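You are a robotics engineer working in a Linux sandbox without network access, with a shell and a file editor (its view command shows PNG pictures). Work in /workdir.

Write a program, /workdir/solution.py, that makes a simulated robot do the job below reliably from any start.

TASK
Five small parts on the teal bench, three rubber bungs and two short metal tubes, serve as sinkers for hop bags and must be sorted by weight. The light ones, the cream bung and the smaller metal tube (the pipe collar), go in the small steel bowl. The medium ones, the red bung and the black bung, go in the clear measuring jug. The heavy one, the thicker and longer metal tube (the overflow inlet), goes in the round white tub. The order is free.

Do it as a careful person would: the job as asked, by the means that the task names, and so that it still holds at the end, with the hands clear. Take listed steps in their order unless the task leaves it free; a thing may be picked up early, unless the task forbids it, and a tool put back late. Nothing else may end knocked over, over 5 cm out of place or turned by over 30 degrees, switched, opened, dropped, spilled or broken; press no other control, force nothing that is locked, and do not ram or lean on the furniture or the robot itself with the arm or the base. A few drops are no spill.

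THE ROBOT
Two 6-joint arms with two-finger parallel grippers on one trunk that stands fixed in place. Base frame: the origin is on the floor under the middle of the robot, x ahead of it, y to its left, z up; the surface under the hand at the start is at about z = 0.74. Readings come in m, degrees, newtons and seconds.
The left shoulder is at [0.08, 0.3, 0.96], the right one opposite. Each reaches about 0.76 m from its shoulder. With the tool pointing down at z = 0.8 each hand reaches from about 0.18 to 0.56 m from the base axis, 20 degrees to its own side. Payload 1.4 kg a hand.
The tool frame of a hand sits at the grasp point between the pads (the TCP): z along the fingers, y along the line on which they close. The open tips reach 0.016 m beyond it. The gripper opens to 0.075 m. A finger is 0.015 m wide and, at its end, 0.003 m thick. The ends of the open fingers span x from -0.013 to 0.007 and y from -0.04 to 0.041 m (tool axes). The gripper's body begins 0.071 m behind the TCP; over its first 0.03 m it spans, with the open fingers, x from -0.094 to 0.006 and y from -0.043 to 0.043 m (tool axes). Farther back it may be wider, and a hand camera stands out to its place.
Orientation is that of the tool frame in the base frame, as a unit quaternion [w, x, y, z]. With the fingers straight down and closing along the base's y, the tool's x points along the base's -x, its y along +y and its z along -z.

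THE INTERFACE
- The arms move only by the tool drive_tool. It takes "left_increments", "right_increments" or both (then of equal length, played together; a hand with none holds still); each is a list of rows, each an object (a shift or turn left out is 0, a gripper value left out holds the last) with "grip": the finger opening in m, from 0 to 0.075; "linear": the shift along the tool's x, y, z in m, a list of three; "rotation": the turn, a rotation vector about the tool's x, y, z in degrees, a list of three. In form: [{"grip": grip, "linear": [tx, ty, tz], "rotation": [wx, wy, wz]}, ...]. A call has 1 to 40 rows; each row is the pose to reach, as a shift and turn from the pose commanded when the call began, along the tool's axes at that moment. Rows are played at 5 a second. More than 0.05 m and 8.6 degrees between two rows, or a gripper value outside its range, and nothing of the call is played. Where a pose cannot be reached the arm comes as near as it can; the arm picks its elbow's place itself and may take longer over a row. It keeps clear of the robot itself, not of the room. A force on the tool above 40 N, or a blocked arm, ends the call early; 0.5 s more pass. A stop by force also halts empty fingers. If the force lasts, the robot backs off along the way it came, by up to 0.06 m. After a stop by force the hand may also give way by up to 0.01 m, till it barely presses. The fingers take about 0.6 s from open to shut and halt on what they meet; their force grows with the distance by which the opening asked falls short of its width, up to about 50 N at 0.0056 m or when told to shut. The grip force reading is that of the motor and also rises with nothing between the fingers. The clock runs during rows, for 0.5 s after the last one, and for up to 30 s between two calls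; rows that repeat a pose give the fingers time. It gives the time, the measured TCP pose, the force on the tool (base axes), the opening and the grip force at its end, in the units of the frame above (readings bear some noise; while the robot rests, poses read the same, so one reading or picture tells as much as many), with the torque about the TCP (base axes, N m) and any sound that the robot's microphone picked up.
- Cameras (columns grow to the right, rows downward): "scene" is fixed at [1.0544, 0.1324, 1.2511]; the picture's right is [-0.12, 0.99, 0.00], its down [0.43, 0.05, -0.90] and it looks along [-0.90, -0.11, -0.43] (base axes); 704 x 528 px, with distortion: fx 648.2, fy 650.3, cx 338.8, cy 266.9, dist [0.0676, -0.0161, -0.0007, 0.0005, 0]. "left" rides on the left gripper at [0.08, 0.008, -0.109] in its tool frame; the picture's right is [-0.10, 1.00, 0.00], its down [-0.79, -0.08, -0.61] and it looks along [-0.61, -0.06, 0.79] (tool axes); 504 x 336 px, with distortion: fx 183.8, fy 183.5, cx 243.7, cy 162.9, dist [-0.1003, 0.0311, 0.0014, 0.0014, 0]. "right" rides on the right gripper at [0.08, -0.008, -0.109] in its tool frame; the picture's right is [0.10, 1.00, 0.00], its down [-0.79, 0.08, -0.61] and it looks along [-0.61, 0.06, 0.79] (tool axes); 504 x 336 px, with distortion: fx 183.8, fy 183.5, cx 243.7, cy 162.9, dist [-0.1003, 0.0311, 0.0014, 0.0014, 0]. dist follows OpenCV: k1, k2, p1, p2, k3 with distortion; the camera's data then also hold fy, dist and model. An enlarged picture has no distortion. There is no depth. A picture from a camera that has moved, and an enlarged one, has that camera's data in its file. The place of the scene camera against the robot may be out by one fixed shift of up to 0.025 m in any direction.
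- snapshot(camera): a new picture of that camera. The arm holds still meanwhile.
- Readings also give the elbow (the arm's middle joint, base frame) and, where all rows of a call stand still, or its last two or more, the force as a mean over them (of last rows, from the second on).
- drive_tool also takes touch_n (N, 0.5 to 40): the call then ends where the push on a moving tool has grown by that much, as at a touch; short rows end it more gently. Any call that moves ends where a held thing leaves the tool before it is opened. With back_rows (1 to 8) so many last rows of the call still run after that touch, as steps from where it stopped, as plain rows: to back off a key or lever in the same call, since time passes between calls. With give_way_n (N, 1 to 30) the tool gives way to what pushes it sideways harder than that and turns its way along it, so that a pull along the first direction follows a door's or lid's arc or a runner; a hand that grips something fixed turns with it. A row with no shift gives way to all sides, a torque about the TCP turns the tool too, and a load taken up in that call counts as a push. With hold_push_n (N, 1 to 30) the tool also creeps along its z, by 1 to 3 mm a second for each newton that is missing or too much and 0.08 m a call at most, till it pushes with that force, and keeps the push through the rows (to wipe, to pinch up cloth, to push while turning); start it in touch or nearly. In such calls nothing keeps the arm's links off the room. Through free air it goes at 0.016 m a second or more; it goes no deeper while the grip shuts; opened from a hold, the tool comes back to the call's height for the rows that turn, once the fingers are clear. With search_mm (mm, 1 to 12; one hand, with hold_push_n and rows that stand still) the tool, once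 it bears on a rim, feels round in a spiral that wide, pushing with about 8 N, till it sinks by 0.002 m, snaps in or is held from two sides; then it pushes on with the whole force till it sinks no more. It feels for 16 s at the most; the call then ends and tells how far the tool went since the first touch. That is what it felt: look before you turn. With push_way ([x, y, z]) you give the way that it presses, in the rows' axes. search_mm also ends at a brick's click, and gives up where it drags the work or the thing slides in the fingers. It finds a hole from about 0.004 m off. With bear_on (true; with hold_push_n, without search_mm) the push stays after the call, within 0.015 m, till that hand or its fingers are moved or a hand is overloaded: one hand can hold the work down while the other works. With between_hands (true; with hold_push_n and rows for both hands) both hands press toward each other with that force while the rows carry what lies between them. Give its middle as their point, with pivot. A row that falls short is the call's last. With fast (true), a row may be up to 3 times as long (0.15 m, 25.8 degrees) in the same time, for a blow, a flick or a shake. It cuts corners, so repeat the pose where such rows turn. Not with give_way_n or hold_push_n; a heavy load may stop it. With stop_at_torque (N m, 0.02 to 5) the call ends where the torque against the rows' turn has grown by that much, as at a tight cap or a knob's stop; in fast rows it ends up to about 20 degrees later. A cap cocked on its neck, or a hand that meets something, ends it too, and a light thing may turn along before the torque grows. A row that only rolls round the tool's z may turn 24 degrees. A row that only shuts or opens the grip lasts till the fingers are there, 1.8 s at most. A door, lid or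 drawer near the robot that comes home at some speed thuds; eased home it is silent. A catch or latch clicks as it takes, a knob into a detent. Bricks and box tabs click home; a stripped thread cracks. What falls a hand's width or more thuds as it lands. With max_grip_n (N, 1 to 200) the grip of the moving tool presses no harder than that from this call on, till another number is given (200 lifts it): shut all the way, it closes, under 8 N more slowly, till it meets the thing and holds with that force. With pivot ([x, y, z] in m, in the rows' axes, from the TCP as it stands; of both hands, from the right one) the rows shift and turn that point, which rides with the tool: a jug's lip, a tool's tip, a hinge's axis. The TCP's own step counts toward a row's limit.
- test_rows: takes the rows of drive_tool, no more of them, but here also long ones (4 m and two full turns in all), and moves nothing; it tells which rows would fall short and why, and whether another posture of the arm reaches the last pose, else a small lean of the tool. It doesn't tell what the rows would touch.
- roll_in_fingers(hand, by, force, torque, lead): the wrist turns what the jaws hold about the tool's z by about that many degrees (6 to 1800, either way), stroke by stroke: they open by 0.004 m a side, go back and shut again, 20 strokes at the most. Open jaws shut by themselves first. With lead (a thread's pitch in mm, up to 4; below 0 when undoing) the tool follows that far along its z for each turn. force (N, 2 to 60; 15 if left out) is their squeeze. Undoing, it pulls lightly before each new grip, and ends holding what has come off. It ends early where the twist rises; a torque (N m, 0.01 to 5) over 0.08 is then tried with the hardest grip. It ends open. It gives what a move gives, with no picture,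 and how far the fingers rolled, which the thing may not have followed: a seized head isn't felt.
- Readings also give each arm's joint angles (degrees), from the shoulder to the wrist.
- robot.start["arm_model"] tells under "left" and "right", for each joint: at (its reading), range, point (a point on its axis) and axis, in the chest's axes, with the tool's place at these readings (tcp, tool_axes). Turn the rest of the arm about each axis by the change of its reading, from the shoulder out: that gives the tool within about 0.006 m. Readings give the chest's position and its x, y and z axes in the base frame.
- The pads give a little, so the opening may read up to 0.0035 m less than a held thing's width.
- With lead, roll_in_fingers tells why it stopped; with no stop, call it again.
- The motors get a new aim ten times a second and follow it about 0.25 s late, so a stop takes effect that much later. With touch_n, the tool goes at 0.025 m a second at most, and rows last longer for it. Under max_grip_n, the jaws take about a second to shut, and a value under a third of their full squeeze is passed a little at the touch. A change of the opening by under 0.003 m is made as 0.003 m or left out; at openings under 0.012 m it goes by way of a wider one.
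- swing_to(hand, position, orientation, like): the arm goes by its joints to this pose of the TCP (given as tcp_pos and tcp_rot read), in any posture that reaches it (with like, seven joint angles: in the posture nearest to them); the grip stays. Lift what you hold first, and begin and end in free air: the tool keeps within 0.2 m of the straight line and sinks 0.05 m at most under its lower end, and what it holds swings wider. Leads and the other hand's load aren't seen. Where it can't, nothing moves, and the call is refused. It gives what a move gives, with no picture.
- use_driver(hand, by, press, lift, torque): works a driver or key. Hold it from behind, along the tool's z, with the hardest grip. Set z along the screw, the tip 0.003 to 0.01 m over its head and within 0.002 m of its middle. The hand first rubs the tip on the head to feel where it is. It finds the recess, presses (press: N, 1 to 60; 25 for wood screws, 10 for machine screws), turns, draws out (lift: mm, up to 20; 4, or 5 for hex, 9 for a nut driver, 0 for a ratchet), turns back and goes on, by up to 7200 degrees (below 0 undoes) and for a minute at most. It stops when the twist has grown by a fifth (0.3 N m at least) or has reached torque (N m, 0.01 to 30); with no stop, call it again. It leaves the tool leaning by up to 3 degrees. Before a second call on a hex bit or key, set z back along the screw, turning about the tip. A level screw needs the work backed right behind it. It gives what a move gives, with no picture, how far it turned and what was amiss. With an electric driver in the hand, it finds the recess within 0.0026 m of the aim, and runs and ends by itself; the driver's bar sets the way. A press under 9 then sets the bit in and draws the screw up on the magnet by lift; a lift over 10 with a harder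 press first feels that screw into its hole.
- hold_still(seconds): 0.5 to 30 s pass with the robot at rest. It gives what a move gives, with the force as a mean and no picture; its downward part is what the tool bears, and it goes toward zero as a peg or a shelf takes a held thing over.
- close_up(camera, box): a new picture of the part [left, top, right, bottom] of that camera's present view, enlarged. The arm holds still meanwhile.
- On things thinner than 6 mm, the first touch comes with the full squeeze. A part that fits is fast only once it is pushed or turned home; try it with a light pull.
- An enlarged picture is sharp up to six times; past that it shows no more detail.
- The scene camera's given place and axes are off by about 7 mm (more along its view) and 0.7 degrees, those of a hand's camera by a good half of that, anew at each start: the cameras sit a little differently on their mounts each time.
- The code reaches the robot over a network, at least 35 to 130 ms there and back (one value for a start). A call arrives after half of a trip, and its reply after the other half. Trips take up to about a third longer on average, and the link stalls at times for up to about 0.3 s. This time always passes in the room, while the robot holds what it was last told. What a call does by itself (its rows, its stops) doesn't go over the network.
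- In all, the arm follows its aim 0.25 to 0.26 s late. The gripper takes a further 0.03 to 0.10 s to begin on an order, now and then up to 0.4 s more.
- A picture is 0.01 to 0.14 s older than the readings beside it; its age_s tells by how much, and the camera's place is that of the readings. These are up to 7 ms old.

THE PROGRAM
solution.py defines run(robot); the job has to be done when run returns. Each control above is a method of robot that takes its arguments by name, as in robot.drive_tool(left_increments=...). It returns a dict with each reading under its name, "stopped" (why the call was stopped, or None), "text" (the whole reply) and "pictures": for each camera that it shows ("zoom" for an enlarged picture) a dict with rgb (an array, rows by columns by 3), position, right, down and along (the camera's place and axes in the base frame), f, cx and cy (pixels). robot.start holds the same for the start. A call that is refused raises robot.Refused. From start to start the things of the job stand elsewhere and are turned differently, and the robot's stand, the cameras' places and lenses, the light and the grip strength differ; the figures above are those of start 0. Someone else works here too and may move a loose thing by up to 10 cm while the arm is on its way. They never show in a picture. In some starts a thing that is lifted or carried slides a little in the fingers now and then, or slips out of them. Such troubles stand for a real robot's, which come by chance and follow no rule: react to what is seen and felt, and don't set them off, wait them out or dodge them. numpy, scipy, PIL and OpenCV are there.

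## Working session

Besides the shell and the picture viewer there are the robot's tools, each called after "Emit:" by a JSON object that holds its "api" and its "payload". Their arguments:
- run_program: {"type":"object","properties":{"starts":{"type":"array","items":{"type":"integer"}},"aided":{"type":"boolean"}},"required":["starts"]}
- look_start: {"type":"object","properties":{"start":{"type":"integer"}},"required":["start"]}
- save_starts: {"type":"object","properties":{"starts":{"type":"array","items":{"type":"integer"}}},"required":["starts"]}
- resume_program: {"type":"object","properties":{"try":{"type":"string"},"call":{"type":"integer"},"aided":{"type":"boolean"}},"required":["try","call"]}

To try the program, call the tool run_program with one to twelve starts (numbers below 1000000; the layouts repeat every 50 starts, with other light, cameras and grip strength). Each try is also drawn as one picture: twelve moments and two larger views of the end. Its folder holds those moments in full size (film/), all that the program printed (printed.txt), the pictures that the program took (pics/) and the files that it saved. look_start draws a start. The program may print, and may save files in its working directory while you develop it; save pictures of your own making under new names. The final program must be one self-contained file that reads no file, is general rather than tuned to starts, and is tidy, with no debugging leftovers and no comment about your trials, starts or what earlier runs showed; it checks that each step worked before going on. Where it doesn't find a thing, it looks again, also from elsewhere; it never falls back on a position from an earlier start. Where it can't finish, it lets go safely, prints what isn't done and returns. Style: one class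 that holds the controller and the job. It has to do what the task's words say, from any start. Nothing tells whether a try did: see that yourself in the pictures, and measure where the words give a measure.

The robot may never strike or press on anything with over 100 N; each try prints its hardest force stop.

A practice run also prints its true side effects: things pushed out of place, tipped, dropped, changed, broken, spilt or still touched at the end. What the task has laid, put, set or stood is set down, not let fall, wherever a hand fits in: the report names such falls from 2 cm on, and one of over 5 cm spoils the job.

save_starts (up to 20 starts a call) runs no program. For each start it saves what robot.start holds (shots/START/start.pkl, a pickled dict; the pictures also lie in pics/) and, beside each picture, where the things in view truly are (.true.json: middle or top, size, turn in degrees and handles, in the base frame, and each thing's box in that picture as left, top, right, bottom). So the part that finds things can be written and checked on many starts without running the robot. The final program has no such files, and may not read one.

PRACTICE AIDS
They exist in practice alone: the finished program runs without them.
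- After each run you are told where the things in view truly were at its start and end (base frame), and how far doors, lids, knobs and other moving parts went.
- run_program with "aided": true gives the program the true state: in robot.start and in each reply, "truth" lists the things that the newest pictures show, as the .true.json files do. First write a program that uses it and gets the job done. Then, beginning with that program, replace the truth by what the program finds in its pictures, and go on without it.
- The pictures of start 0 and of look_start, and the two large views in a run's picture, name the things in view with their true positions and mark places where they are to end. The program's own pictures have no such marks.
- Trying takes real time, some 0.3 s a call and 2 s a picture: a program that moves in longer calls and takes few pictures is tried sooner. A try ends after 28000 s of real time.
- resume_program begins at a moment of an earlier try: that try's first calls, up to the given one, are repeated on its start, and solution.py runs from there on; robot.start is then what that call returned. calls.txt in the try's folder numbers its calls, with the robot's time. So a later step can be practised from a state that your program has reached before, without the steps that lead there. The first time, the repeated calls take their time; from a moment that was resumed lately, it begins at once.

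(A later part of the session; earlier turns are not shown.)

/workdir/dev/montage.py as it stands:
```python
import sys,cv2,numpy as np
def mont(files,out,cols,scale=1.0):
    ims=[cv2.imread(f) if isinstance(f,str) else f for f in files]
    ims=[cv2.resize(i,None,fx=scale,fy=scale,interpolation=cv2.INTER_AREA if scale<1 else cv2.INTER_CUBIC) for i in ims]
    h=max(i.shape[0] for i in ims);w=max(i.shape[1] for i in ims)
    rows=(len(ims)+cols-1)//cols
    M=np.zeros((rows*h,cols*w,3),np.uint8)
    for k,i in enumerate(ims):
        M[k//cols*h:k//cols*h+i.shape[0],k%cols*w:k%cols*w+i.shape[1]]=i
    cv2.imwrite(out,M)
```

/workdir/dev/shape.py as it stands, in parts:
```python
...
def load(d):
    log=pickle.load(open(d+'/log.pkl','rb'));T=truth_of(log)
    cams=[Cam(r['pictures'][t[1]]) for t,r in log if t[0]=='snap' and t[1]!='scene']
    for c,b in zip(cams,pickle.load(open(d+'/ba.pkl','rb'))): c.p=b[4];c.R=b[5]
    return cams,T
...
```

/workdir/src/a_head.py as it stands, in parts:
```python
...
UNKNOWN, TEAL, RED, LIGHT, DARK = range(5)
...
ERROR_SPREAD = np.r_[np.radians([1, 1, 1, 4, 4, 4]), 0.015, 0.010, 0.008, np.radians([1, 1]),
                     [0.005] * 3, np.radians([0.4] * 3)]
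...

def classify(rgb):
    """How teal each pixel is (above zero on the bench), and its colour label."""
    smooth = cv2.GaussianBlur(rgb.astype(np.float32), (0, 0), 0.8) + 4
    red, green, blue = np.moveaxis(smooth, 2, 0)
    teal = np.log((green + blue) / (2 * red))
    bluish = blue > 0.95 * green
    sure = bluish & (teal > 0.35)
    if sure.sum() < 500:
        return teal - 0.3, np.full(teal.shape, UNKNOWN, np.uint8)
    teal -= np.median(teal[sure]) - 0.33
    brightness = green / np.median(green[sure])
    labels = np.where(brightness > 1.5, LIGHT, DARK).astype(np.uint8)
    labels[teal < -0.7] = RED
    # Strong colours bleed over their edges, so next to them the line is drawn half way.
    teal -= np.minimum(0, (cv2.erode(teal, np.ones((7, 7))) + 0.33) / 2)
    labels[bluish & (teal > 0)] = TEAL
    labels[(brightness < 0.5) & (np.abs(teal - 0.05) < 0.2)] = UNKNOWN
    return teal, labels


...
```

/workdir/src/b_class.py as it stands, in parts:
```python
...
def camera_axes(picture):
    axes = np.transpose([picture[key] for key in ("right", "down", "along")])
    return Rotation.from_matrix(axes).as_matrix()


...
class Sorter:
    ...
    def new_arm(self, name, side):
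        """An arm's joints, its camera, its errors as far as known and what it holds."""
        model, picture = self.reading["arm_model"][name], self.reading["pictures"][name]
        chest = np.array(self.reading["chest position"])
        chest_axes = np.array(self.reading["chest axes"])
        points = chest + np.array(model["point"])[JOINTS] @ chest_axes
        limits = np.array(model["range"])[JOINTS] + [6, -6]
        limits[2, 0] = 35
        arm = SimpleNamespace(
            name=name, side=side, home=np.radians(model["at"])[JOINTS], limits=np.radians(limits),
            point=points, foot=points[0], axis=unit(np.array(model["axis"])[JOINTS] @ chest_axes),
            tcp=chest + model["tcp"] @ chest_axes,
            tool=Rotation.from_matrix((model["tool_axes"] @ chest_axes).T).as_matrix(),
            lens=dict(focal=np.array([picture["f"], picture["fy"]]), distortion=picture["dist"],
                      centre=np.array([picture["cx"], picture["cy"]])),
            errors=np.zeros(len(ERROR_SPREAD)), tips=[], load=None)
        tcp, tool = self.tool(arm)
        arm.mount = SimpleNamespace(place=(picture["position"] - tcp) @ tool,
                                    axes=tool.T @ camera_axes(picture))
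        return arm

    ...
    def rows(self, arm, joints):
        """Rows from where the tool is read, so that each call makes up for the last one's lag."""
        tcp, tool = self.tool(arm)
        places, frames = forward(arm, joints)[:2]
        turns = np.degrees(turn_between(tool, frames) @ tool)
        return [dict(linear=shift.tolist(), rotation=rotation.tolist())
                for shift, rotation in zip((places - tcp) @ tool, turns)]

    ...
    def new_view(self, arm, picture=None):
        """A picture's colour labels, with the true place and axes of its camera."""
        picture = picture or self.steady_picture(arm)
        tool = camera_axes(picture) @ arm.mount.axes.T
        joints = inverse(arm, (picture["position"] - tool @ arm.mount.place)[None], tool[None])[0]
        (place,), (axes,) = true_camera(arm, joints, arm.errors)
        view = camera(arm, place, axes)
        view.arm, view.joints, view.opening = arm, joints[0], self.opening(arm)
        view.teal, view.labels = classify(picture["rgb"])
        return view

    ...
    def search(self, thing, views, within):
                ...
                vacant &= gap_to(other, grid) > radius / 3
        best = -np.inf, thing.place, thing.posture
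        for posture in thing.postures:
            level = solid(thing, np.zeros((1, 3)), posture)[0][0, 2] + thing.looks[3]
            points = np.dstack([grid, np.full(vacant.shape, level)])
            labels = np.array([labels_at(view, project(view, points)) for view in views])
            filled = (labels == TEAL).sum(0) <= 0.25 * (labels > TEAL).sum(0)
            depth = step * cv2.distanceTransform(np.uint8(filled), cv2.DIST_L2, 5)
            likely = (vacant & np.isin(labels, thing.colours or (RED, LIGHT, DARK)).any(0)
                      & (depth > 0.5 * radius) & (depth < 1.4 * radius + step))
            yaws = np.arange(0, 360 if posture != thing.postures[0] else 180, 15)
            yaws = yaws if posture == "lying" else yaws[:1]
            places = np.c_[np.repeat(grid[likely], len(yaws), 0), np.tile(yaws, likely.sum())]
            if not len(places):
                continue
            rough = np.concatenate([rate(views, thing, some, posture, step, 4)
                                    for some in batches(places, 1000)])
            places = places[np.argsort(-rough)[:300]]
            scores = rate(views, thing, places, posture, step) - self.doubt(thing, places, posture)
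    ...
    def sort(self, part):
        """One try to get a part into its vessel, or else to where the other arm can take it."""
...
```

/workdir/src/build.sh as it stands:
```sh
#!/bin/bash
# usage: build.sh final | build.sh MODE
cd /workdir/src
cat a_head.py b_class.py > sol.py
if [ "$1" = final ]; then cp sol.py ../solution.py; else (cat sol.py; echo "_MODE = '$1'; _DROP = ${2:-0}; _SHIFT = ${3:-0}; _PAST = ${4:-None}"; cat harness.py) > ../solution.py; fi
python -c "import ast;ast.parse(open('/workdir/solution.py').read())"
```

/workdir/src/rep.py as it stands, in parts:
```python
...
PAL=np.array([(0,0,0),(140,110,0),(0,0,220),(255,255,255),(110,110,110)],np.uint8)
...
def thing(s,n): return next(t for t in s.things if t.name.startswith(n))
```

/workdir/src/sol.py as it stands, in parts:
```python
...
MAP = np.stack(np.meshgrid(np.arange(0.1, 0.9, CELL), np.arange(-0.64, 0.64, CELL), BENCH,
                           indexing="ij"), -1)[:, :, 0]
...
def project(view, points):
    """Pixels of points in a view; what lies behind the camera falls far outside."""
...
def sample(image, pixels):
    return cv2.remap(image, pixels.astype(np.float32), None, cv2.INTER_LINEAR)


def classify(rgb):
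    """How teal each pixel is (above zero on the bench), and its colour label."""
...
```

```bash
cd /workdir; head -14 runs/030_start270/trace.txt | cut -c1-330; sed -n '/=== black/,$p' runs/030_start270/trace.txt | head -60 | cut -c1-190; cat src/show.py
```

```text
[ 40 t=  51.8] search white tub views 14 within None score 0.76 [ 0.558 -0.231  0.   ] upright (0.1s)
[ 40 t=  51.8] search steel bowl views 14 within None score 0.92 [0.579 0.36  0.   ] upright (0.1s)
[ 40 t=  51.8] search measuring jug views 14 within None score 0.50 [0.587 0.042 0.   ] upright (0.2s)
[ 40 t=  51.8] search black bung views 14 within None score 0.92 [ 0.293 -0.06   0.   ] upright (0.3s)
[ 40 t=  51.8] search red bung views 14 within None score 0.23 [0.308 0.57  0.   ] inverted (2.7s)
[ 40 t=  51.8] search cream bung views 14 within None score 0.85 [0.357 0.094 0.   ] upright (0.3s)
[ 40 t=  51.8] search overflow inlet views 14 within None score 0.94 [ 0.401 -0.191 -0.332] lying (2.4s)
[ 40 t=  51.8] search pipe collar views 14 within None score 0.91 [0.413 0.221 0.393] lying (1.9s)
[ 40 t=  51.8] calibrate left tips 2 dq [-0.2  0.5 -0.4 -5.6  0.   1.1] mount [0.5 2.4 2.1] right tips 0 dq [-0.5  0.6 -0.4  1.7 -0.9 -3.6] mount [-1.3 -0.4 -4.4]
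   white.+3,-3 steel.+3,+0 measu.+3,-2 black.-74,-21 red? cream.+2,+0 overf.+1,-1 pipe.+3,+1
   white tub[ 0.558 -0.231  0.   ] steel bowl[0.579 0.36  0.   ] measuring jug[0.587 0.042 0.   ] black bung[ 0.293 -0.06   0.   ] red bungNone cream bung[0.357 0.094 0.   ] overflow inlet[ 0.401 -0.191 -0.332] pipe collar[0.413 0.221 0.393] (13.5s)
[ 40 t=  51.8] choose_arm === cream bung [0.357 0.094 0.   ] upright left pitch 30.0 (0.5s)
[ 41 t=  66.5] grip 0.075 -> 0.0749 0.0N (0.0s)
[ 44 t=  70.9] search red bung views 6 within None score 0.23 [0.457 0.572 0.   ] upright (0.5s)
[177 t= 236.0] choose_arm === black bung [ 0.292 -0.06   0.   ] upright left pitch 15 (0.6s)
[180 t= 242.3] grip 0.075 -> 0.0749 0.1N (0.0s)
[183 t= 247.5] search red bung views 6 within None score 0.20 [0.461 0.563 0.   ] upright (0.7s)
[183 t= 247.5] look l [  0.291  -0.056   0.932 -60.046  10.328] stray 0.8mm 0.12 tied | white.+3,-3 steel.+3,+1 measu*+2,-1 black*-75,-21 red? (1.3s)
[184 t= 247.5] plan_grasp [  0.291  -0.058   0.763 -60.     10.   ] hover 0.822 open 0.074 cost 0.2 (0.3s)
[187 t= 251.6] search red bung views 6 within None score 0.20 [0.461 0.563 0.   ] upright (0.6s)
[187 t= 251.6] look l [  0.292  -0.06    0.827 -60.206  10.481] stray 1.0mm 0.09 tied | white.+3,-3 steel.+3,+1 measu*+2,-1 black*-75,-21 red? (1.1s)
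[188 t= 251.6] plan_grasp [  0.291  -0.058   0.763 -60.     10.   ] hover 0.822 open 0.074 cost 0.2 (0.3s)
[194 t= 259.5] descend off [ 0.5 -1.  -0.5 -0.   0.2] F [-1.4, -0.4, 1.2] elbow 83.6 (0.0s)
[195 t= 259.5] search black bung views 1 within 0.12 score 0.30 [  0.361  -0.032 266.15 ] lying (0.2s)
[195 t= 259.5] search red bung views 6 within None score -0.76 [ 0.709 -0.472  0.   ] inverted (0.1s)
[195 t= 259.5] look l [  0.292  -0.059   0.762 -60.01   10.194] stray 0.7mm 0.13 tied | white.+3,-3 steel.+3,+1 measu.+2,-1 black*-75,-22 red? (0.7s)
[196 t= 259.5] plan_grasp [  0.291  -0.059   0.763 -60.     10.   ] hover 0.822 open 0.074 cost 0.2 (0.3s)
[197 t= 263.8] grip 0.000 -> 0.0367 26.6N (0.0s)
[198 t= 265.4]       truth red bung [0.291, -0.061, 0.754] -> [0.288, -0.056, 0.782] 58.0 2
[198 t= 265.4]       in hand black bung [-20.  76.  31.] w 0.0367 [0.367, -0.039, 0.754] 0
[199 t= 265.4] search red bung views 6 within None score 0.82 [ 0.293 -0.061  0.   ] upright (0.1s)
[199 t= 265.4] look l [  0.289  -0.055   0.79  -60.034   8.914] stray 0.7mm 0.12 tied | white.+3,-3 steel.+3,+1 measu.+2,-1 red*+5,-5 (0.5s)
[200 t= 265.4] search red bung views 1 within 0.12 score 0.46 [ 0.299 -0.02   0.   ] upright (0.0s)
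[200 t= 265.4] look r [ 0.29  -0.418  0.96   4.73  10.843] stray 0.8mm 0.11 tied | white*+3,-2 steel.+3,+1 measu*+2,-1 red? (0.8s)
[201 t= 265.4] plan_release [  0.592   0.039   0.877 -30.     50.   ] hover 0.951 open 0.057 cost 88.2 (0.6s)
[202 t= 269.2]       truth red bung [0.288, -0.056, 0.782] -> [0.29, -0.054, 0.819] 58.0 2
[202 t= 269.2]       in hand black bung [-14.  75.  69.] w 0.0367 [0.367, -0.039, 0.754] 0
[204 t= 274.4]       truth red bung [0.29, -0.054, 0.819] -> [0.59, 0.034, 0.961] 83.0 40
[204 t= 274.4]       in hand black bung [ 263. -175.   10.] w 0.0367 [0.367, -0.039, 0.754] 0
[205 t= 274.4] search red bung views 1 within 0.12 score -inf [ 0.293 -0.061  0.   ] upright (0.0s)
[205 t= 274.4] look l [  0.588   0.037   0.968 -30.018  50.416] stray 0.0mm 0.00 FREE | white*+2,-3 steel.+3,+1 measu.+2,-1 red? (0.3s)
[206 t= 274.4] search red bung views 2 within 0.12 score -inf [ 0.293 -0.061  0.   ] upright (0.0s)
[206 t= 274.4] look r [ 0.29  -0.418  0.96   4.734 10.952] stray 0.8mm 0.10 tied | white*+2,-2 steel.+3,+1 measu*+2,-1 red? (0.8s)
[207 t= 274.4] plan_release [  0.592   0.039   0.877 -30.     50.   ] hover 0.951 open 0.057 cost 88.2 (0.6s)
[208 t= 277.5]       truth red bung [0.59, 0.034, 0.961] -> [0.593, 0.036, 0.958] 83.0 40
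[208 t= 277.5]       in hand black bung [ 261. -179.    6.] w 0.0367 [0.367, -0.039, 0.754] 0
[209 t= 278.5]       truth red bung [0.593, 0.036, 0.958] -> [0.595, 0.035, 0.949] 83.0 40
[209 t= 278.5]       in hand black bung [ 255. -180.   -1.] w 0.0367 [0.367, -0.039, 0.754] 0
[210 t= 279.5]       truth red bung [0.595, 0.035, 0.949] -> [0.594, 0.036, 0.938] 83.0 39
[210 t= 279.5]       in hand black bung [ 245. -180.   -4.] w 0.0367 [0.367, -0.039, 0.754] 0
[211 t= 280.6]       truth red bung [0.594, 0.036, 0.938] -> [0.595, 0.036, 0.925] 83.0 39
[211 t= 280.6]       in hand black bung [ 235. -181.  -13.] w 0.0367 [0.367, -0.039, 0.754] 0
[212 t= 281.6]       truth red bung [0.595, 0.036, 0.925] -> [0.595, 0.038, 0.913] 83.0 39
[212 t= 281.6]       in hand black bung [ 225. -182.  -22.] w 0.0367 [0.367, -0.039, 0.754] 0
[213 t= 282.7]       truth red bung [0.595, 0.038, 0.913] -> [0.594, 0.037, 0.9] 83.0 39
[213 t= 282.7]       in hand black bung [ 216. -181.  -29.] w 0.0367 [0.367, -0.039, 0.754] 0
[214 t= 283.7]       truth red bung [0.594, 0.037, 0.9] -> [0.595, 0.036, 0.889] 83.0 40
[214 t= 283.7]       in hand black bung [ 207. -181.  -39.] w 0.0367 [0.367, -0.039, 0.754] 0
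[215 t= 284.8]       truth red bung [0.595, 0.036, 0.889] -> [0.595, 0.037, 0.877] 83.0 39
[215 t= 284.8]       in hand black bung [ 199. -180.  -44.] w 0.0367 [0.367, -0.039, 0.754] 0
[216 t= 285.8]       truth red bung [0.595, 0.037, 0.877] -> [0.594, 0.037, 0.87] 83.0 39
[216 t= 285.8]       in hand black bung [ 193. -180.  -48.] w 0.0367 [0.367, -0.039, 0.754] 0
[216 t= 285.8] descend off [-0.5 -0.  -0.6  0.  -0.1] F [-0.3, -0.3, 0.9] elbow 72.2 (0.1s)
[217 t= 285.8] search red bung views 3 within 0.12 score -inf [ 0.293 -0.061  0.   ] upright (0.0s)
[217 t= 285.8] search red bung views 3 within None score 0.33 [0.562 0.558 0.   ] upright (0.1s)
[217 t= 285.8] look l [  0.592   0.039   0.876 -29.981  49.867] stray 0.7mm 0.16 tied | white.+2,-2 steel.+3,+1 measu*+2,-1 red? (0.5s)
[218 t= 285.8] plan_release [  0.592   0.039   0.877 -30.     50.   ] hover 0.951 open 0.057 cost 88.2 (0.5s)
[219 t= 288.3] grip 0.000 -> 0.0367 26.3N (0.0s)
[220 t= 289.8]       truth red bung [0.594, 0.037, 0.87] -> [0.61, 0.029, 0.759] 85.0 3
[220 t= 289.8]    SOUND: ['heard: thud']
[220 t= 289.8] grip 0.057 -> 0.0566 0.1N (0.0s)
[222 t= 291.3] search red bung views 4 within 0.12 score -inf [ 0.293 -0.061  0.   ] upright (0.0s)
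[222 t= 291.3] search red bung views 4 within None score 0.33 [0.562 0.558 0.   ] upright (0.1s)
[222 t= 291.3] look l [  0.592   0.039   0.921 -29.926  49.409] stray 0.7mm 0.18 FREE | white*+2,-3 steel.+3,+1 measu*+2,-0 red? (0.5s)
import pickle,sys,numpy as np,cv2
sys.path.insert(0,'/workdir/dev');sys.path.insert(0,'/workdir/src')
import sol
from rep import PAL
log=pickle.load(open(f'/workdir/runs/{sys.argv[1]}/log.pkl','rb'))
ims=[];lab='-l' in sys.argv
for a in sys.argv[2:]:
    if a=='-l': continue
    n,kw,r=log[int(a)];p=r['pictures'][kw['camera']]['rgb']
    im=np.ascontiguousarray((255*(p[...,::-1]/255.)**0.75).astype(np.uint8));cv2.putText(im,a,(5,20),0,0.7,(0,255,0),2)
    ims.append(im)
    if lab: ims.append(PAL[sol.classify(p)[1]])
c=2 if lab or len(ims)<=4 else 3
while len(ims)%c: ims.append(ims[0]*0)
cv2.imwrite('/tmp/s.png',np.vstack([np.hstack(ims[i:i+c]) for i in range(0,len(ims),c)]))
```

```bash
cd /workdir; export OMP_NUM_THREADS=1 OPENBLAS_NUM_THREADS=1; python - <<'E'
import pickle
log=pickle.load(open('runs/030_start270/log.pkl','rb'))
print([(i,l[1]['camera']) for i,l in enumerate(log[:41]) if l[0]=='snapshot'])
E
python src/show.py 030_start270 12 30 33 -l; ls dev; ls runs/*/log.pkl | wc -l
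```

```text
[(3, 'left'), (6, 'left'), (9, 'left'), (12, 'left'), (15, 'left'), (18, 'left'), (23, 'right'), (26, 'right'), (29, 'right'), (32, 'right'), (35, 'right'), (38, 'right')]
b_class_025.py
ba.py
ctl.py
final_028.py
fit.py
handvis.py
kin.py
m0.png
m1.png
montage.py
plat.py
shape.py
t1.py
t2.py
t3.py
tab.py
tex.py
tips.py
vis.py
90Traceback (most recent call last):
  File "/workdir/src/show.py", line 9, in <module>
    n,kw,r=log[int(a)];p=r['pictures'][kw['camera']]['rgb']
                                       ~~^^^^^^^^^^
KeyError: 'camera'
```

```bash
cd /workdir; export OMP_NUM_THREADS=1 OPENBLAS_NUM_THREADS=1; python src/show.py 030_start270 12 32 35 -l; ls src; cat src/rep.py | head -60
```

```text
a_head.py
b_class.py
build.sh
cover.py
cover2.py
coversum.py
ev.py
ev2.py
ev3.py
ev4.py
ev_events.sh
forces.py
fz.py
harness.py
moves.py
rep.py
replay.py
show.py
sol.py
stats.py
t1.py
tips.py
verify.py
import pickle,sys,os,numpy as np,cv2,time
sys.path.insert(0,'/workdir/dev');sys.path.insert(0,'/workdir/src')
from montage import mont
import sol
from types import SimpleNamespace as NS
np.set_printoptions(suppress=True,precision=3,linewidth=200)
NAMES={'pipe collar':'pipe collar','overflow inlet':'overflow inlet','weighing bowl':'steel bowl','measuring jug':'measuring jug','grist tub':'white tub'}
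def truth_update(T,r):
    for o in r.get('truth',[]):
        n=NAMES.get(o['name'])
        if o['name']=='rubber bung': n={36:'cream bung',42:'red bung',48:'black bung'}.get(round(max(o['size'])*1000))
        if n:
            c=np.array(o['centre'])
            if n=='measuring jug': c[:2]-=0.012*sol.directions(o['yaw'])
            T[n]=np.r_[c,o['yaw'],o.get('tilt',0)]
def replay(d,upto=None,seek=False):
    """Calibrate from the log; returns sorter, the later (index, arm, picture, reading, truth) and truth"""
    log=pickle.load(open(f'/workdir/runs/{d}/log.pkl','rb'));s=sol.Sorter(NS(start=log[0][2]));T={};truth_update(T,log[0][2])
    arm={a.name:a for a in s.arms};shots=[(0,a,log[0][2]['pictures'][a.name],log[0][2],dict(T)) for a in s.arms];last=log[0][2]
    for i,(n,kw,r) in enumerate(log[1:],1):
        truth_update(T,r)
        if 'left_tcp_pos' in r: last=r
        if n=='snapshot' and not (i+2<len(log) and log[i+1][0]=='drive_tool' and list(log[i+1][1].values())[0]==[{}]*3 and log[i+2][0]=='snapshot'): shots.append((i,arm[kw['camera']],r['pictures'][kw['camera']],last,dict(T)))
    n=2+2*len(sol.LOOKOUTS);views=[]
    for i,a,p,r,_ in shots[:n]:
        s.reading=r;v=s.new_view(a,p);v.rgb=p['rgb'];v.i=i;views.append(v)
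    for a in s.arms: a.tips=sol.find_tips(a,[v for v in views if v.arm is a])
    cache=f'/workdir/runs/{d}/cal.pkl'
    if os.path.exists(cache) and not os.environ.get('FRESH'):
        P,E=pickle.load(open(cache,'rb'))
        for v,(p,a) in zip(views,P): v.place,v.axes=p,a
        for a,e in zip(s.arms,E): a.errors=e
        for v in views: sol.draw_pattern(v)
    else:
        for v in views: sol.draw_pattern(v)
        for reach in (30,12,4): s.matches=s.tie(views,sol.combinations(views,2),reach,20)
        pickle.dump(([(v.place,v.axes) for v in views],[a.errors for a in s.arms]),open(cache,'wb'))
    for v in views: sol.hide_hand(v)
    s.views=list(views);s.survey=views
    if seek:
        for t in s.things: t.views=list(views);s.seek(t);t.origin=None if t.place is None else t.place[:2].copy()
    return s,shots[n:],shots[n-1][4]
PAL=np.array([(0,0,0),(140,110,0),(0,0,220),(255,255,255),(110,110,110)],np.uint8)
def crop(v,thing,place,posture,S=4,half=30,labels=True):
    P=sol.outline(v,thing,place[None],posture,8);uv=sol.project(v,P[0][0])[P[2][0]>0]
    c=uv.mean(0);half=int(max(half,np.abs(uv-c).max()+8));half=min(half,160);S=120/half
    M=np.array([[S,0,-(c[0]-half)*S],[0,S,-(c[1]-half)*S]])
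    ims=[cv2.warpAffine(np.ascontiguousarray((255*(v.rgb[...,::-1]/255.)**0.7).astype(np.uint8)),M,(240,240),flags=cv2.INTER_CUBIC)]
    if labels: ims.append(cv2.warpAffine(PAL[v.labels],M,(240,240),flags=cv2.INTER_NEAREST))
    for im in ims:
        for u in uv: cv2.circle(im,tuple(int(round(x)) for x in np.clip(M@np.r_[u,1],-999,999)),1,(0,255,255),-1)
    e=sol.evidence(v,thing,place[None],posture).sum((1,2))
    cv2.putText(ims[0],'%d: %.2f %.2f %.2f'%(v.i,*e),(3,14),0,0.5,(0,255,0),1)
    return np.vstack(ims),e
def thing(s,n): return next(t for t in s.things if t.name.startswith(n))
```

View /tmp/s.png

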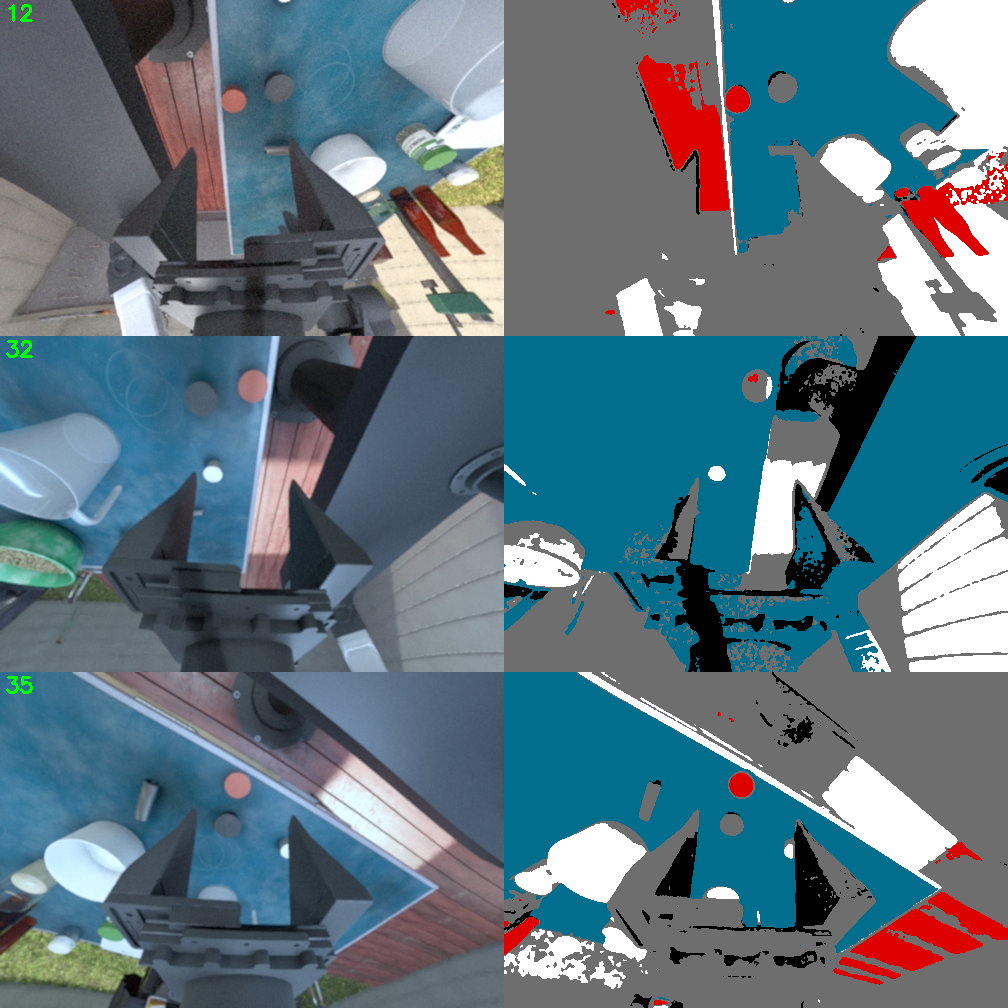

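```bash
cd /workdir; export OMP_NUM_THREADS=1 OPENBLAS_NUM_THREADS=1; nproc; ls shots | wc -l; ls shots | tr '\n' ' '; cat > src/cast.py <<'E'
"""Per picture: the colour reference as used, against the geometric one."""
import sys,glob,json,numpy as np,cv2,pickle
from multiprocessing import Pool
def tealness(rgb):
    s=cv2.GaussianBlur(rgb.astype(np.float32),(0,0),0.8)+4; r,g,b=np.moveaxis(s,2,0)
    return np.log((g+b)/(2*r)),b>0.95*g,g
def one(d):
    out=[]
    for f in sorted(glob.glob(d+'/pics/*_left.json')+glob.glob(d+'/pics/*_right.json')):
        c=json.load(open(f)); rgb=cv2.imread(f[:-4]+'png')[...,::-1]; t,bl,g=tealness(rgb)
        sure=bl&(t>0.35); m=np.median(t[sure]) if sure.sum()>500 else np.nan
        out.append((f,m,sure.mean(),*np.percentile(np.where(bl,t,-1),[90,95,98,99]),np.median(t[285:320,200:300])))
    return out
if __name__=='__main__':
    seen={}
    for d in sorted(glob.glob('/workdir/runs/*_start*')):
        if len(glob.glob(d+'/pics/*.json'))>12: seen[d.split('start')[1]]=d
    with Pool(8) as p: R=p.map(one,list(seen.values()))
    pickle.dump(R,open('/tmp/cast.pkl','wb')); print(len(R),sum(map(len,R)))
E
python src/cast.py; python - <<'E'
import pickle,numpy as np
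R=pickle.load(open('/tmp/cast.pkl','rb')); rows=[]
for run in R:
    for side in('left','right'):
        a=np.array([r[1:] for r in run if side in r[0]])
        if len(a)<4: continue
        rows.append((np.median(a[:,-1]),run[0][0].split('/')[3],side,np.nanmedian(a[:,0]),np.nanmin(a[:,0]),np.nanmax(a[:,0]),a[0,0],np.median(a[:,4]),a[:,4].min(),a[:,4].max()))
rows.sort(); print(len(rows)); print('hand  run side | ref med min max first | p98 med min max')
for r in rows[:4]+rows[len(rows)//2:len(rows)//2+3]+rows[-16:]: print('%.2f %s %s | %.2f %.2f %.2f %.2f | %.2f %.2f %.2f'%r)
E
```

```text
1
30
0 1 10 11 12 13 14 15 16 17 18 19 2 20 21 22 23 24 25 26 27 28 29 3 4 5 6 7 8 9 80 5747
160
hand  run side | ref med min max first | p98 med min max
-0.12 019_start114 right | 0.53 0.48 0.59 0.50 | 0.77 0.51 0.85
-0.09 014_start14 right | 0.56 0.49 0.66 0.52 | 0.81 0.64 0.88
-0.09 014_start10 right | 0.60 0.52 0.64 0.52 | 0.87 0.69 0.92
-0.08 015_start78 left | 0.63 0.56 0.71 0.57 | 0.91 0.83 1.01
0.03 014_start15 left | 0.69 0.61 0.79 0.66 | 0.99 0.91 1.09
0.03 028_start39 left | 0.72 0.53 0.77 0.69 | 0.99 0.60 1.07
0.04 028_start31 left | 0.69 0.64 0.76 0.66 | 0.96 0.88 1.12
0.09 025_start213 right | 0.69 0.61 0.72 0.63 | 0.98 0.93 1.03
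0.10 028_start33 left | 0.73 0.68 0.78 0.70 | 1.02 0.96 1.09
0.10 019_start102 right | 0.66 0.58 0.72 0.62 | 0.97 0.84 1.01
0.10 025_start208 left | 0.75 0.64 0.83 0.71 | 1.06 0.81 1.21
0.11 019_start108 right | 0.62 0.53 0.70 0.60 | 0.89 0.68 1.02
0.11 028_start37 left | 0.75 0.67 0.84 0.69 | 1.06 1.00 1.16
0.11 012_start26 left | 0.72 0.61 0.82 0.71 | 1.04 0.72 1.18
0.11 013_start2 left | 0.73 0.67 0.78 0.71 | 1.02 0.97 1.18
0.12 025_start226 right | 0.75 0.68 0.80 0.69 | 1.03 0.85 1.14
0.13 025_start208 right | 0.73 0.65 0.75 0.66 | 1.02 0.95 1.07
0.14 019_start104 right | 0.77 0.69 0.83 0.69 | 1.07 0.99 1.11
0.14 012_start26 right | 0.71 0.65 0.78 0.69 | 1.03 0.83 1.12
0.14 015_start72 right | 0.74 0.67 0.78 0.67 | 1.04 0.96 1.15
0.16 013_start0 left | 0.83 0.64 0.95 0.78 | 1.15 0.70 1.22
0.18 016_start53 left | 0.79 0.56 0.85 0.79 | 1.08 0.64 1.18
0.33 030_start270 right | 0.85 0.57 0.93 0.82 | 1.24 1.11 1.32
```

Emit:
{"api": "save_starts", "payload": {"starts": [400,401,402,403,404,405,406,407,408,409,410,411,412,413,414,415,416,417,418,419]}}

```text
shots/400: start.pkl, pics/000_scene.true.json, pics/000_right.true.json, pics/000_left.true.json
shots/401: start.pkl, pics/000_scene.true.json, pics/000_right.true.json, pics/000_left.true.json
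shots/402: start.pkl, pics/000_scene.true.json, pics/000_right.true.json, pics/000_left.true.json
shots/403: start.pkl, pics/000_scene.true.json, pics/000_right.true.json, pics/000_left.true.json
shots/404: start.pkl, pics/000_scene.true.json, pics/000_right.true.json, pics/000_left.true.json
shots/405: start.pkl, pics/000_scene.true.json, pics/000_right.true.json, pics/000_left.true.json
shots/406: start.pkl, pics/000_scene.true.json, pics/000_right.true.json, pics/000_left.true.json
shots/407: start.pkl, pics/000_scene.true.json, pics/000_right.true.json, pics/000_left.true.json
shots/408: start.pkl, pics/000_scene.true.json, pics/000_right.true.json, pics/000_left.true.json
shots/409: start.pkl, pics/000_scene.true.json, pics/000_right.true.json, pics/000_left.true.json
shots/410: start.pkl, pics/000_scene.true.json, pics/000_right.true.json, pics/000_left.true.json
shots/411: start.pkl, pics/000_scene.true.json, pics/000_right.true.json, pics/000_left.true.json
shots/412: start.pkl, pics/000_scene.true.json, pics/000_right.true.json, pics/000_left.true.json
shots/413: start.pkl, pics/000_scene.true.json, pics/000_right.true.json, pics/000_left.true.json
shots/414: start.pkl, pics/000_scene.true.json, pics/000_right.true.json, pics/000_left.true.json
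shots/415: start.pkl, pics/000_scene.true.json, pics/000_right.true.json, pics/000_left.true.json
shots/416: start.pkl, pics/000_scene.true.json, pics/000_right.true.json, pics/000_left.true.json
shots/417: start.pkl, pics/000_scene.true.json, pics/000_right.true.json, pics/000_left.true.json
shots/418: start.pkl, pics/000_scene.true.json, pics/000_right.true.json, pics/000_left.true.json
shots/419: start.pkl, pics/000_scene.true.json, pics/000_right.true.json, pics/000_left.true.json
```

Emit:
{"api": "save_starts", "payload": {"starts": [420,421,422,423,424,425,426,427,428,429,430,431,432,433,434,435,436,437,438,439]}}

```text
shots/420: start.pkl, pics/000_scene.true.json, pics/000_right.true.json, pics/000_left.true.json
shots/421: start.pkl, pics/000_scene.true.json, pics/000_right.true.json, pics/000_left.true.json
shots/422: start.pkl, pics/000_scene.true.json, pics/000_right.true.json, pics/000_left.true.json
shots/423: start.pkl, pics/000_scene.true.json, pics/000_right.true.json, pics/000_left.true.json
shots/424: start.pkl, pics/000_scene.true.json, pics/000_right.true.json, pics/000_left.true.json
shots/425: start.pkl, pics/000_scene.true.json, pics/000_right.true.json, pics/000_left.true.json
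shots/426: start.pkl, pics/000_scene.true.json, pics/000_right.true.json, pics/000_left.true.json
shots/427: start.pkl, pics/000_scene.true.json, pics/000_right.true.json, pics/000_left.true.json
shots/428: start.pkl, pics/000_scene.true.json, pics/000_right.true.json, pics/000_left.true.json
shots/429: start.pkl, pics/000_scene.true.json, pics/000_right.true.json, pics/000_left.true.json
shots/430: start.pkl, pics/000_scene.true.json, pics/000_right.true.json, pics/000_left.true.json
shots/431: start.pkl, pics/000_scene.true.json, pics/000_right.true.json, pics/000_left.true.json
shots/432: start.pkl, pics/000_scene.true.json, pics/000_right.true.json, pics/000_left.true.json
shots/433: start.pkl, pics/000_scene.true.json, pics/000_right.true.json, pics/000_left.true.json
shots/434: start.pkl, pics/000_scene.true.json, pics/000_right.true.json, pics/000_left.true.json
shots/435: start.pkl, pics/000_scene.true.json, pics/000_right.true.json, pics/000_left.true.json
shots/436: start.pkl, pics/000_scene.true.json, pics/000_right.true.json, pics/000_left.true.json
shots/437: start.pkl, pics/000_scene.true.json, pics/000_right.true.json, pics/000_left.true.json
shots/438: start.pkl, pics/000_scene.true.json, pics/000_right.true.json, pics/000_left.true.json
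shots/439: start.pkl, pics/000_scene.true.json, pics/000_right.true.json, pics/000_left.true.json
```

Emit:
{"api": "save_starts", "payload": {"starts": [450,451,452,453,454,455,456,457,458,459,460,461,462,463,464,465,466,467,468,469]}}

```text
shots/450: start.pkl, pics/000_scene.true.json, pics/000_right.true.json, pics/000_left.true.json
shots/451: start.pkl, pics/000_scene.true.json, pics/000_right.true.json, pics/000_left.true.json
shots/452: start.pkl, pics/000_scene.true.json, pics/000_right.true.json, pics/000_left.true.json
shots/453: start.pkl, pics/000_scene.true.json, pics/000_right.true.json, pics/000_left.true.json
shots/454: start.pkl, pics/000_scene.true.json, pics/000_right.true.json, pics/000_left.true.json
shots/455: start.pkl, pics/000_scene.true.json, pics/000_right.true.json, pics/000_left.true.json
shots/456: start.pkl, pics/000_scene.true.json, pics/000_right.true.json, pics/000_left.true.json
shots/457: start.pkl, pics/000_scene.true.json, pics/000_right.true.json, pics/000_left.true.json
shots/458: start.pkl, pics/000_scene.true.json, pics/000_right.true.json, pics/000_left.true.json
shots/459: start.pkl, pics/000_scene.true.json, pics/000_right.true.json, pics/000_left.true.json
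shots/460: start.pkl, pics/000_scene.true.json, pics/000_right.true.json, pics/000_left.true.json
shots/461: start.pkl, pics/000_scene.true.json, pics/000_right.true.json, pics/000_left.true.json
shots/462: start.pkl, pics/000_scene.true.json, pics/000_right.true.json, pics/000_left.true.json
shots/463: start.pkl, pics/000_scene.true.json, pics/000_right.true.json, pics/000_left.true.json
shots/464: start.pkl, pics/000_scene.true.json, pics/000_right.true.json, pics/000_left.true.json
shots/465: start.pkl, pics/000_scene.true.json, pics/000_right.true.json, pics/000_left.true.json
shots/466: start.pkl, pics/000_scene.true.json, pics/000_right.true.json, pics/000_left.true.json
shots/467: start.pkl, pics/000_scene.true.json, pics/000_right.true.json, pics/000_left.true.json
shots/468: start.pkl, pics/000_scene.true.json, pics/000_right.true.json, pics/000_left.true.json
shots/469: start.pkl, pics/000_scene.true.json, pics/000_right.true.json, pics/000_left.true.json
```

Emit:
{"api": "save_starts", "payload": {"starts": [470,471,472,473,474,475,476,477,478,479,480,481,482,483,484,485,486,487,488,489]}}

```text
shots/470: start.pkl, pics/000_scene.true.json, pics/000_right.true.json, pics/000_left.true.json
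shots/471: start.pkl, pics/000_scene.true.json, pics/000_right.true.json, pics/000_left.true.json
shots/472: start.pkl, pics/000_scene.true.json, pics/000_right.true.json, pics/000_left.true.json
shots/473: start.pkl, pics/000_scene.true.json, pics/000_right.true.json, pics/000_left.true.json
shots/474: start.pkl, pics/000_scene.true.json, pics/000_right.true.json, pics/000_left.true.json
shots/475: start.pkl, pics/000_scene.true.json, pics/000_right.true.json, pics/000_left.true.json
shots/476: start.pkl, pics/000_scene.true.json, pics/000_right.true.json, pics/000_left.true.json
shots/477: start.pkl, pics/000_scene.true.json, pics/000_right.true.json, pics/000_left.true.json
shots/478: start.pkl, pics/000_scene.true.json, pics/000_right.true.json, pics/000_left.true.json
shots/479: start.pkl, pics/000_scene.true.json, pics/000_right.true.json, pics/000_left.true.json
shots/480: start.pkl, pics/000_scene.true.json, pics/000_right.true.json, pics/000_left.true.json
shots/481: start.pkl, pics/000_scene.true.json, pics/000_right.true.json, pics/000_left.true.json
shots/482: start.pkl, pics/000_scene.true.json, pics/000_right.true.json, pics/000_left.true.json
shots/483: start.pkl, pics/000_scene.true.json, pics/000_right.true.json, pics/000_left.true.json
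shots/484: start.pkl, pics/000_scene.true.json, pics/000_right.true.json, pics/000_left.true.json
shots/485: start.pkl, pics/000_scene.true.json, pics/000_right.true.json, pics/000_left.true.json
shots/486: start.pkl, pics/000_scene.true.json, pics/000_right.true.json, pics/000_left.true.json
shots/487: start.pkl, pics/000_scene.true.json, pics/000_right.true.json, pics/000_left.true.json
shots/488: start.pkl, pics/000_scene.true.json, pics/000_right.true.json, pics/000_left.true.json
shots/489: start.pkl, pics/000_scene.true.json, pics/000_right.true.json, pics/000_left.true.json
```

```bash
cd /workdir; export OMP_NUM_THREADS=1 OPENBLAS_NUM_THREADS=1; cat > src/cast2.py <<'E'
"""Per start picture: the bench's colour by geometry, brightness, sharpness and grain."""
import sys,glob,json,numpy as np,cv2,pickle
sys.path.insert(0,'/workdir/src');import sol
from types import SimpleNamespace as NS
seen={}
for d in sorted(glob.glob('/workdir/runs/*_start*')): seen[int(d.split('start')[1])]=d
for d in glob.glob('/workdir/shots/*'): seen[int(d.split('/')[-1])]=d
rows=[];keys=[]
for s,d in sorted(seen.items()):
    for side in('left','right'):
        f=f'{d}/pics/000_{side}'
        try: c=json.load(open(f+'.json'))
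        except Exception: continue
        if abs(abs(c['position'][1])-0.305)>0.03 or abs(c['position'][0]-0.32)>0.03: continue
        rgb=cv2.imread(f+'.png')[...,::-1].astype(np.float32)
        v=NS(place=np.array(c['position']),axes=sol.camera_axes(c),focal=np.array([c['f'],c['fy']]),centre=np.array([c['cx'],c['cy']]),distortion=c['dist'])
        P=sol.MAP[110:200:2,:][:, ::2]; P=P[:,np.abs(P[0,:,1]-v.place[1])<0.15]; uv=sol.project(v,P)
        sm=cv2.GaussianBlur(rgb,(0,0),0.8)+4; col=sol.sample(sm,uv); ok=(uv>=0).all(-1)&(uv<[503,335]).all(-1); col=col[ok]
        t=np.log((col[:,1]+col[:,2])/2/col[:,0]); m=np.median(col,0)
        hand=np.median(sm[285:320,200:300].reshape(-1,3),0)
        g=rgb[...,1]; res=sol.sample(g-cv2.GaussianBlur(g,(0,0),2),uv)[ok]
        gx=cv2.Sobel(g,cv2.CV_32F,1,0,ksize=1);gy=cv2.Sobel(g,cv2.CV_32F,0,1,ksize=1);mg=np.hypot(gx,gy);g2=cv2.GaussianBlur(g,(0,0),1.5);mg2=np.hypot(cv2.Sobel(g2,cv2.CV_32F,1,0,ksize=1),cv2.Sobel(g2,cv2.CV_32F,0,1,ksize=1))
        rows.append((np.median(t),np.log(m[2]/m[1]),np.log(m[1]/m[0]),m[1],np.log((hand[1]+hand[2])/2/hand[0]),1.48*np.median(np.abs(res))/m[1]*100,np.percentile(mg,99.5)/np.percentile(mg2,99.5),(t>np.median(t)-0.33).mean(),ok.mean()));keys.append(f'{s}{side[0]}')
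A=np.array(rows);print(len(A));pickle.dump((keys,A),open('/tmp/cast2.pkl','wb'))
for j,n in enumerate(['teal','b/g','g/r','green','hand','grain%','sharp','bench share','in picture']):
    o=np.argsort(A[:,j]);print(f'{n:8s} med {np.median(A[:,j]):.2f} sd {A[:,j].std():.2f} | low',*[f'{keys[i]}:{A[i,j]:.2f}' for i in o[:6]],'| high',*[f'{keys[i]}:{A[i,j]:.2f}' for i in o[-6:]])
E
python src/cast2.py
```

```text
338
teal     med 0.61 sd 0.08 | low 114r:0.40 78r:0.41 428r:0.43 14r:0.45 454r:0.45 28r:0.46 | high 483l:0.78 53l:0.78 220l:0.78 434l:0.78 481l:0.79 270r:0.87
b/g      med 0.20 sd 0.03 | low 114r:0.12 200r:0.12 426r:0.13 458l:0.13 78r:0.13 80r:0.13 | high 220l:0.27 434l:0.27 119l:0.28 475l:0.28 53l:0.29 270r:0.30
g/r      med 0.53 sd 0.07 | low 78r:0.37 428r:0.38 114r:0.38 28r:0.39 454r:0.40 478r:0.42 | high 119l:0.68 438l:0.69 488l:0.69 483l:0.69 481l:0.70 270r:0.72
green    med 93.10 sd 8.94 | low 461l:74.24 458l:74.42 32l:74.92 451l:75.90 430l:75.99 276r:78.12 | high 424l:114.20 481l:114.74 59r:118.34 16r:122.33 489l:140.32 488r:150.64
hand     med 0.05 sd 0.05 | low 458l:-0.16 114r:-0.08 479l:-0.07 403r:-0.05 112r:-0.04 407l:-0.04 | high 53l:0.17 104r:0.17 405r:0.18 452l:0.18 477r:0.22 270r:0.32
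grain%   med 1.49 sd 0.43 | low 489l:0.88 326l:0.90 5l:0.91 273l:0.92 30l:0.94 6r:0.95 | high 479r:2.61 406l:2.68 402l:2.73 22l:2.74 4r:2.82 78r:2.82
sharp    med 1.86 sd 0.21 | low 1r:1.43 53l:1.44 158l:1.45 270r:1.46 402r:1.47 462r:1.48 | high 454l:2.31 78r:2.32 476l:2.32 27l:2.33 438l:2.34 31l:2.40
bench share med 0.93 sd 0.09 | low 78r:0.60 428r:0.60 2r:0.61 478r:0.62 152r:0.62 102r:0.62 | high 480r:0.99 430r:0.99 482r:0.99 432r:0.99 80r:0.99 455l:1.00
in picture med 1.00 sd 0.00 | low 0l:1.00 0r:1.00 1l:1.00 1r:1.00 2l:1.00 2r:1.00 | high 487l:1.00 487r:1.00 488l:1.00 488r:1.00 489l:1.00 489r:1.00
```

```bash
cd /workdir; export OMP_NUM_THREADS=1 OPENBLAS_NUM_THREADS=1; python - <<'E'
import sys,cv2,numpy as np
sys.path.insert(0,'src');sys.path.insert(0,'dev');import sol
from rep import PAL
T=[]
for k in ['488/pics/000_right','489/pics/000_left','458/pics/000_left','428/pics/000_right']:
    im=cv2.imread(f'shots/{k}.png'); lab=PAL[sol.classify(im[...,::-1])[1]]; cv2.putText(im,k,(5,20),0,0.7,(0,255,0),2); T.append(np.hstack([im,lab]))
cv2.imwrite('/tmp/s.png',np.vstack(T))
E
```

```text
(no output)
```

View /tmp/s.png

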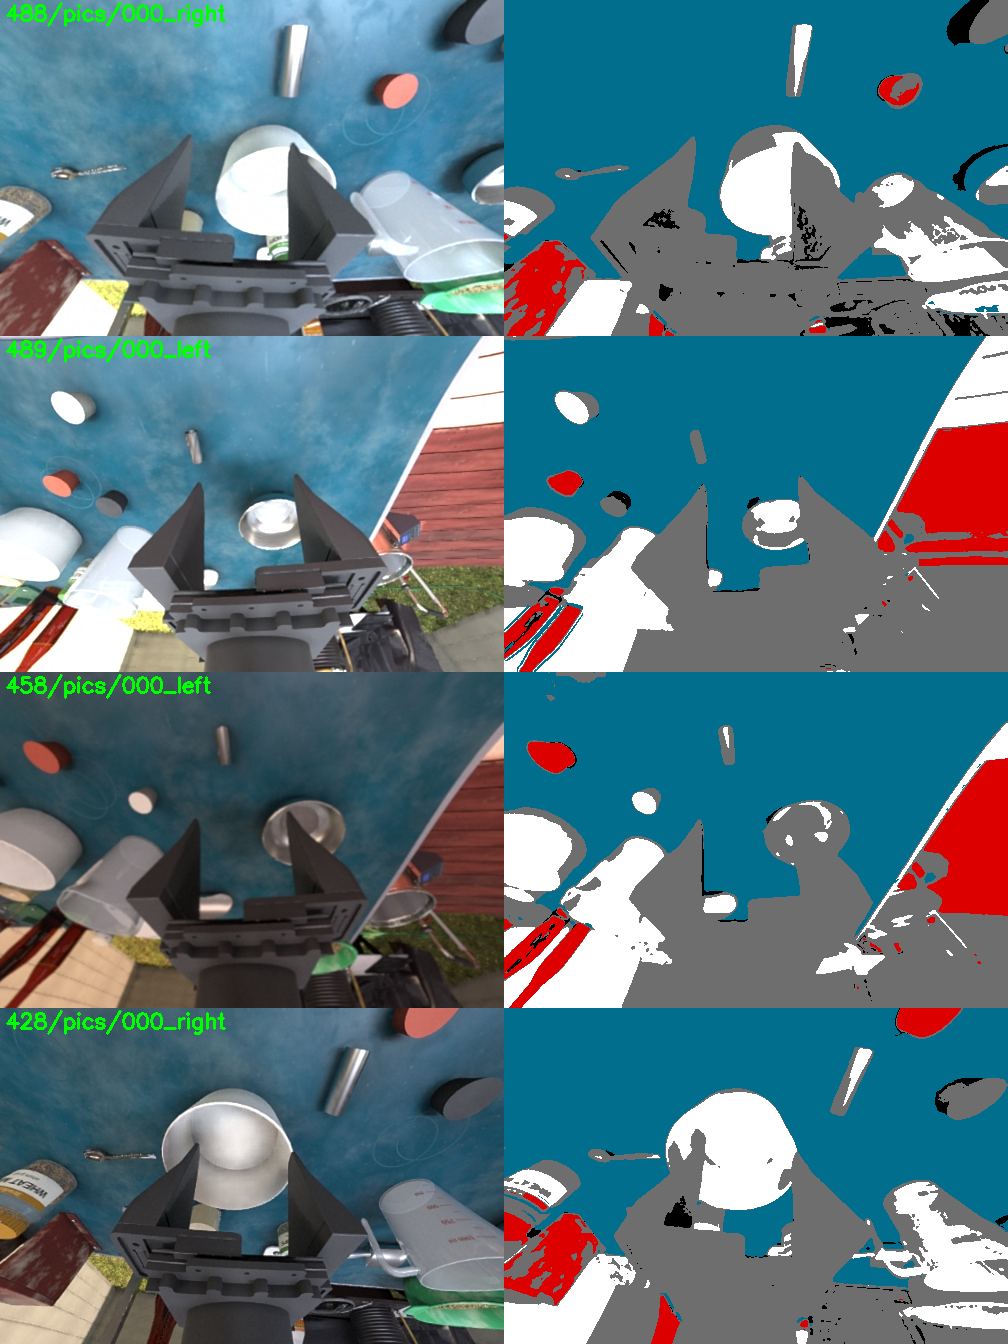

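```bash
cd /workdir; export OMP_NUM_THREADS=1 OPENBLAS_NUM_THREADS=1; python - <<'E'
import glob,cv2,numpy as np,sys
sys.path.insert(0,'src');from cast import tealness
D=[]
for f in glob.glob('shots/*/pics/000_[lr]*.png')+glob.glob('runs/030_start270/pics/000_[lr]*.png'):
    t,bl,g=tealness(cv2.imread(f)[...,::-1]); p=np.percentile(t,80); ref=p
    for _ in range(5): ref=np.median(t[bl&(t>ref-0.3)])
    D.append((p,ref,np.median(t[bl&(t>0.35)])))
D=np.array(D); print(len(D),'p80-ref',np.percentile(D[:,0]-D[:,1],[0,5,50,95,100]).round(3),'ref-old',np.percentile(D[:,1]-D[:,2],[0,5,50,95,100]).round(3),'p80',np.percentile(D[:,0],[0,5,50,95,100]).round(3))
E
```

```text
222 p80-ref [0.003 0.012 0.047 0.081 0.094] ref-old [-0.048 -0.013 -0.001  0.003  0.029] p80 [0.502 0.6   0.68  0.761 0.918]
```

```bash
cd /workdir; python - <<'E'
p='src/a_head.py'
s=open(p).read()
old='''def classify(rgb):
    """How teal each pixel is (above zero on the bench), and its colour label."""
    smooth = cv2.GaussianBlur(rgb.astype(np.float32), (0, 0), 0.8) + 4
    red, green, blue = np.moveaxis(smooth, 2, 0)
    teal = np.log((green + blue) / (2 * red))
    bluish = blue > 0.95 * green
    sure = bluish & (teal > 0.35)
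    if sure.sum() < 500:
        return teal - 0.3, np.full(teal.shape, UNKNOWN, np.uint8)
'''
new='''def channels(rgb):
    """For each pixel: how teal it is, whether it is bluish rather than green, and its green."""
    smooth = cv2.GaussianBlur(rgb.astype(np.float32), (0, 0), 0.8) + 4
    red, green, blue = np.moveaxis(smooth, 2, 0)
    return np.log((green + blue) / (2 * red)), blue > 0.95 * green, green


def bench_tint(rgb):
    """How teal a camera shows the bench, from a picture that is about half bench."""
    return float(np.percentile(channels(rgb)[0], 75))


def classify(rgb, tint):
    """How teal each pixel is (above zero on the bench), and its colour label."""
    teal, bluish, green = channels(rgb)
    sure = bluish & (teal > tint - 0.3)
    if sure.sum() < 500:
        return teal - tint + 0.33, np.full(teal.shape, UNKNOWN, np.uint8)
'''
assert s.count(old)==1; open(p,'w').write(s.replace(old,new))
p='src/b_class.py'
s=open(p).read()
def sub(old,new):
    global s
    assert s.count(old)==1,old; s=s.replace(old,new)
sub('''            errors=np.zeros(len(ERROR_SPREAD)), tips=[], load=None)''','''            tint=bench_tint(picture["rgb"]), errors=np.zeros(len(ERROR_SPREAD)), tips=[],
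            load=None)''')
sub('''classify(picture["rgb"])''','''classify(picture["rgb"], arm.tint)''')
sub('''            likely = (vacant & np.isin(labels, thing.colours or (RED, LIGHT, DARK)).any(0)
                      & (depth > 0.5 * radius) & (depth < 1.4 * radius + step))
''','''            votes = np.where(np.isin(labels, thing.colours or (RED, LIGHT, DARK)), 1,
                             -1 * np.isin(labels, (RED, LIGHT))).sum(0)
            likely = vacant & (votes > 0) & (depth > 0.5 * radius) & (depth < 1.4 * radius + step)
''')
open(p,'w').write(s)
E
sed -i 's/sol.classify(p)\[1\]/sol.classify(p,sol.bench_tint(log[0][2]["pictures"][kw["camera"]]["rgb"]))[1]/' src/show.py
awk 'length>99' src/a_head.py src/b_class.py; src/build.sh work 0 0
```

```text
(no output)
```

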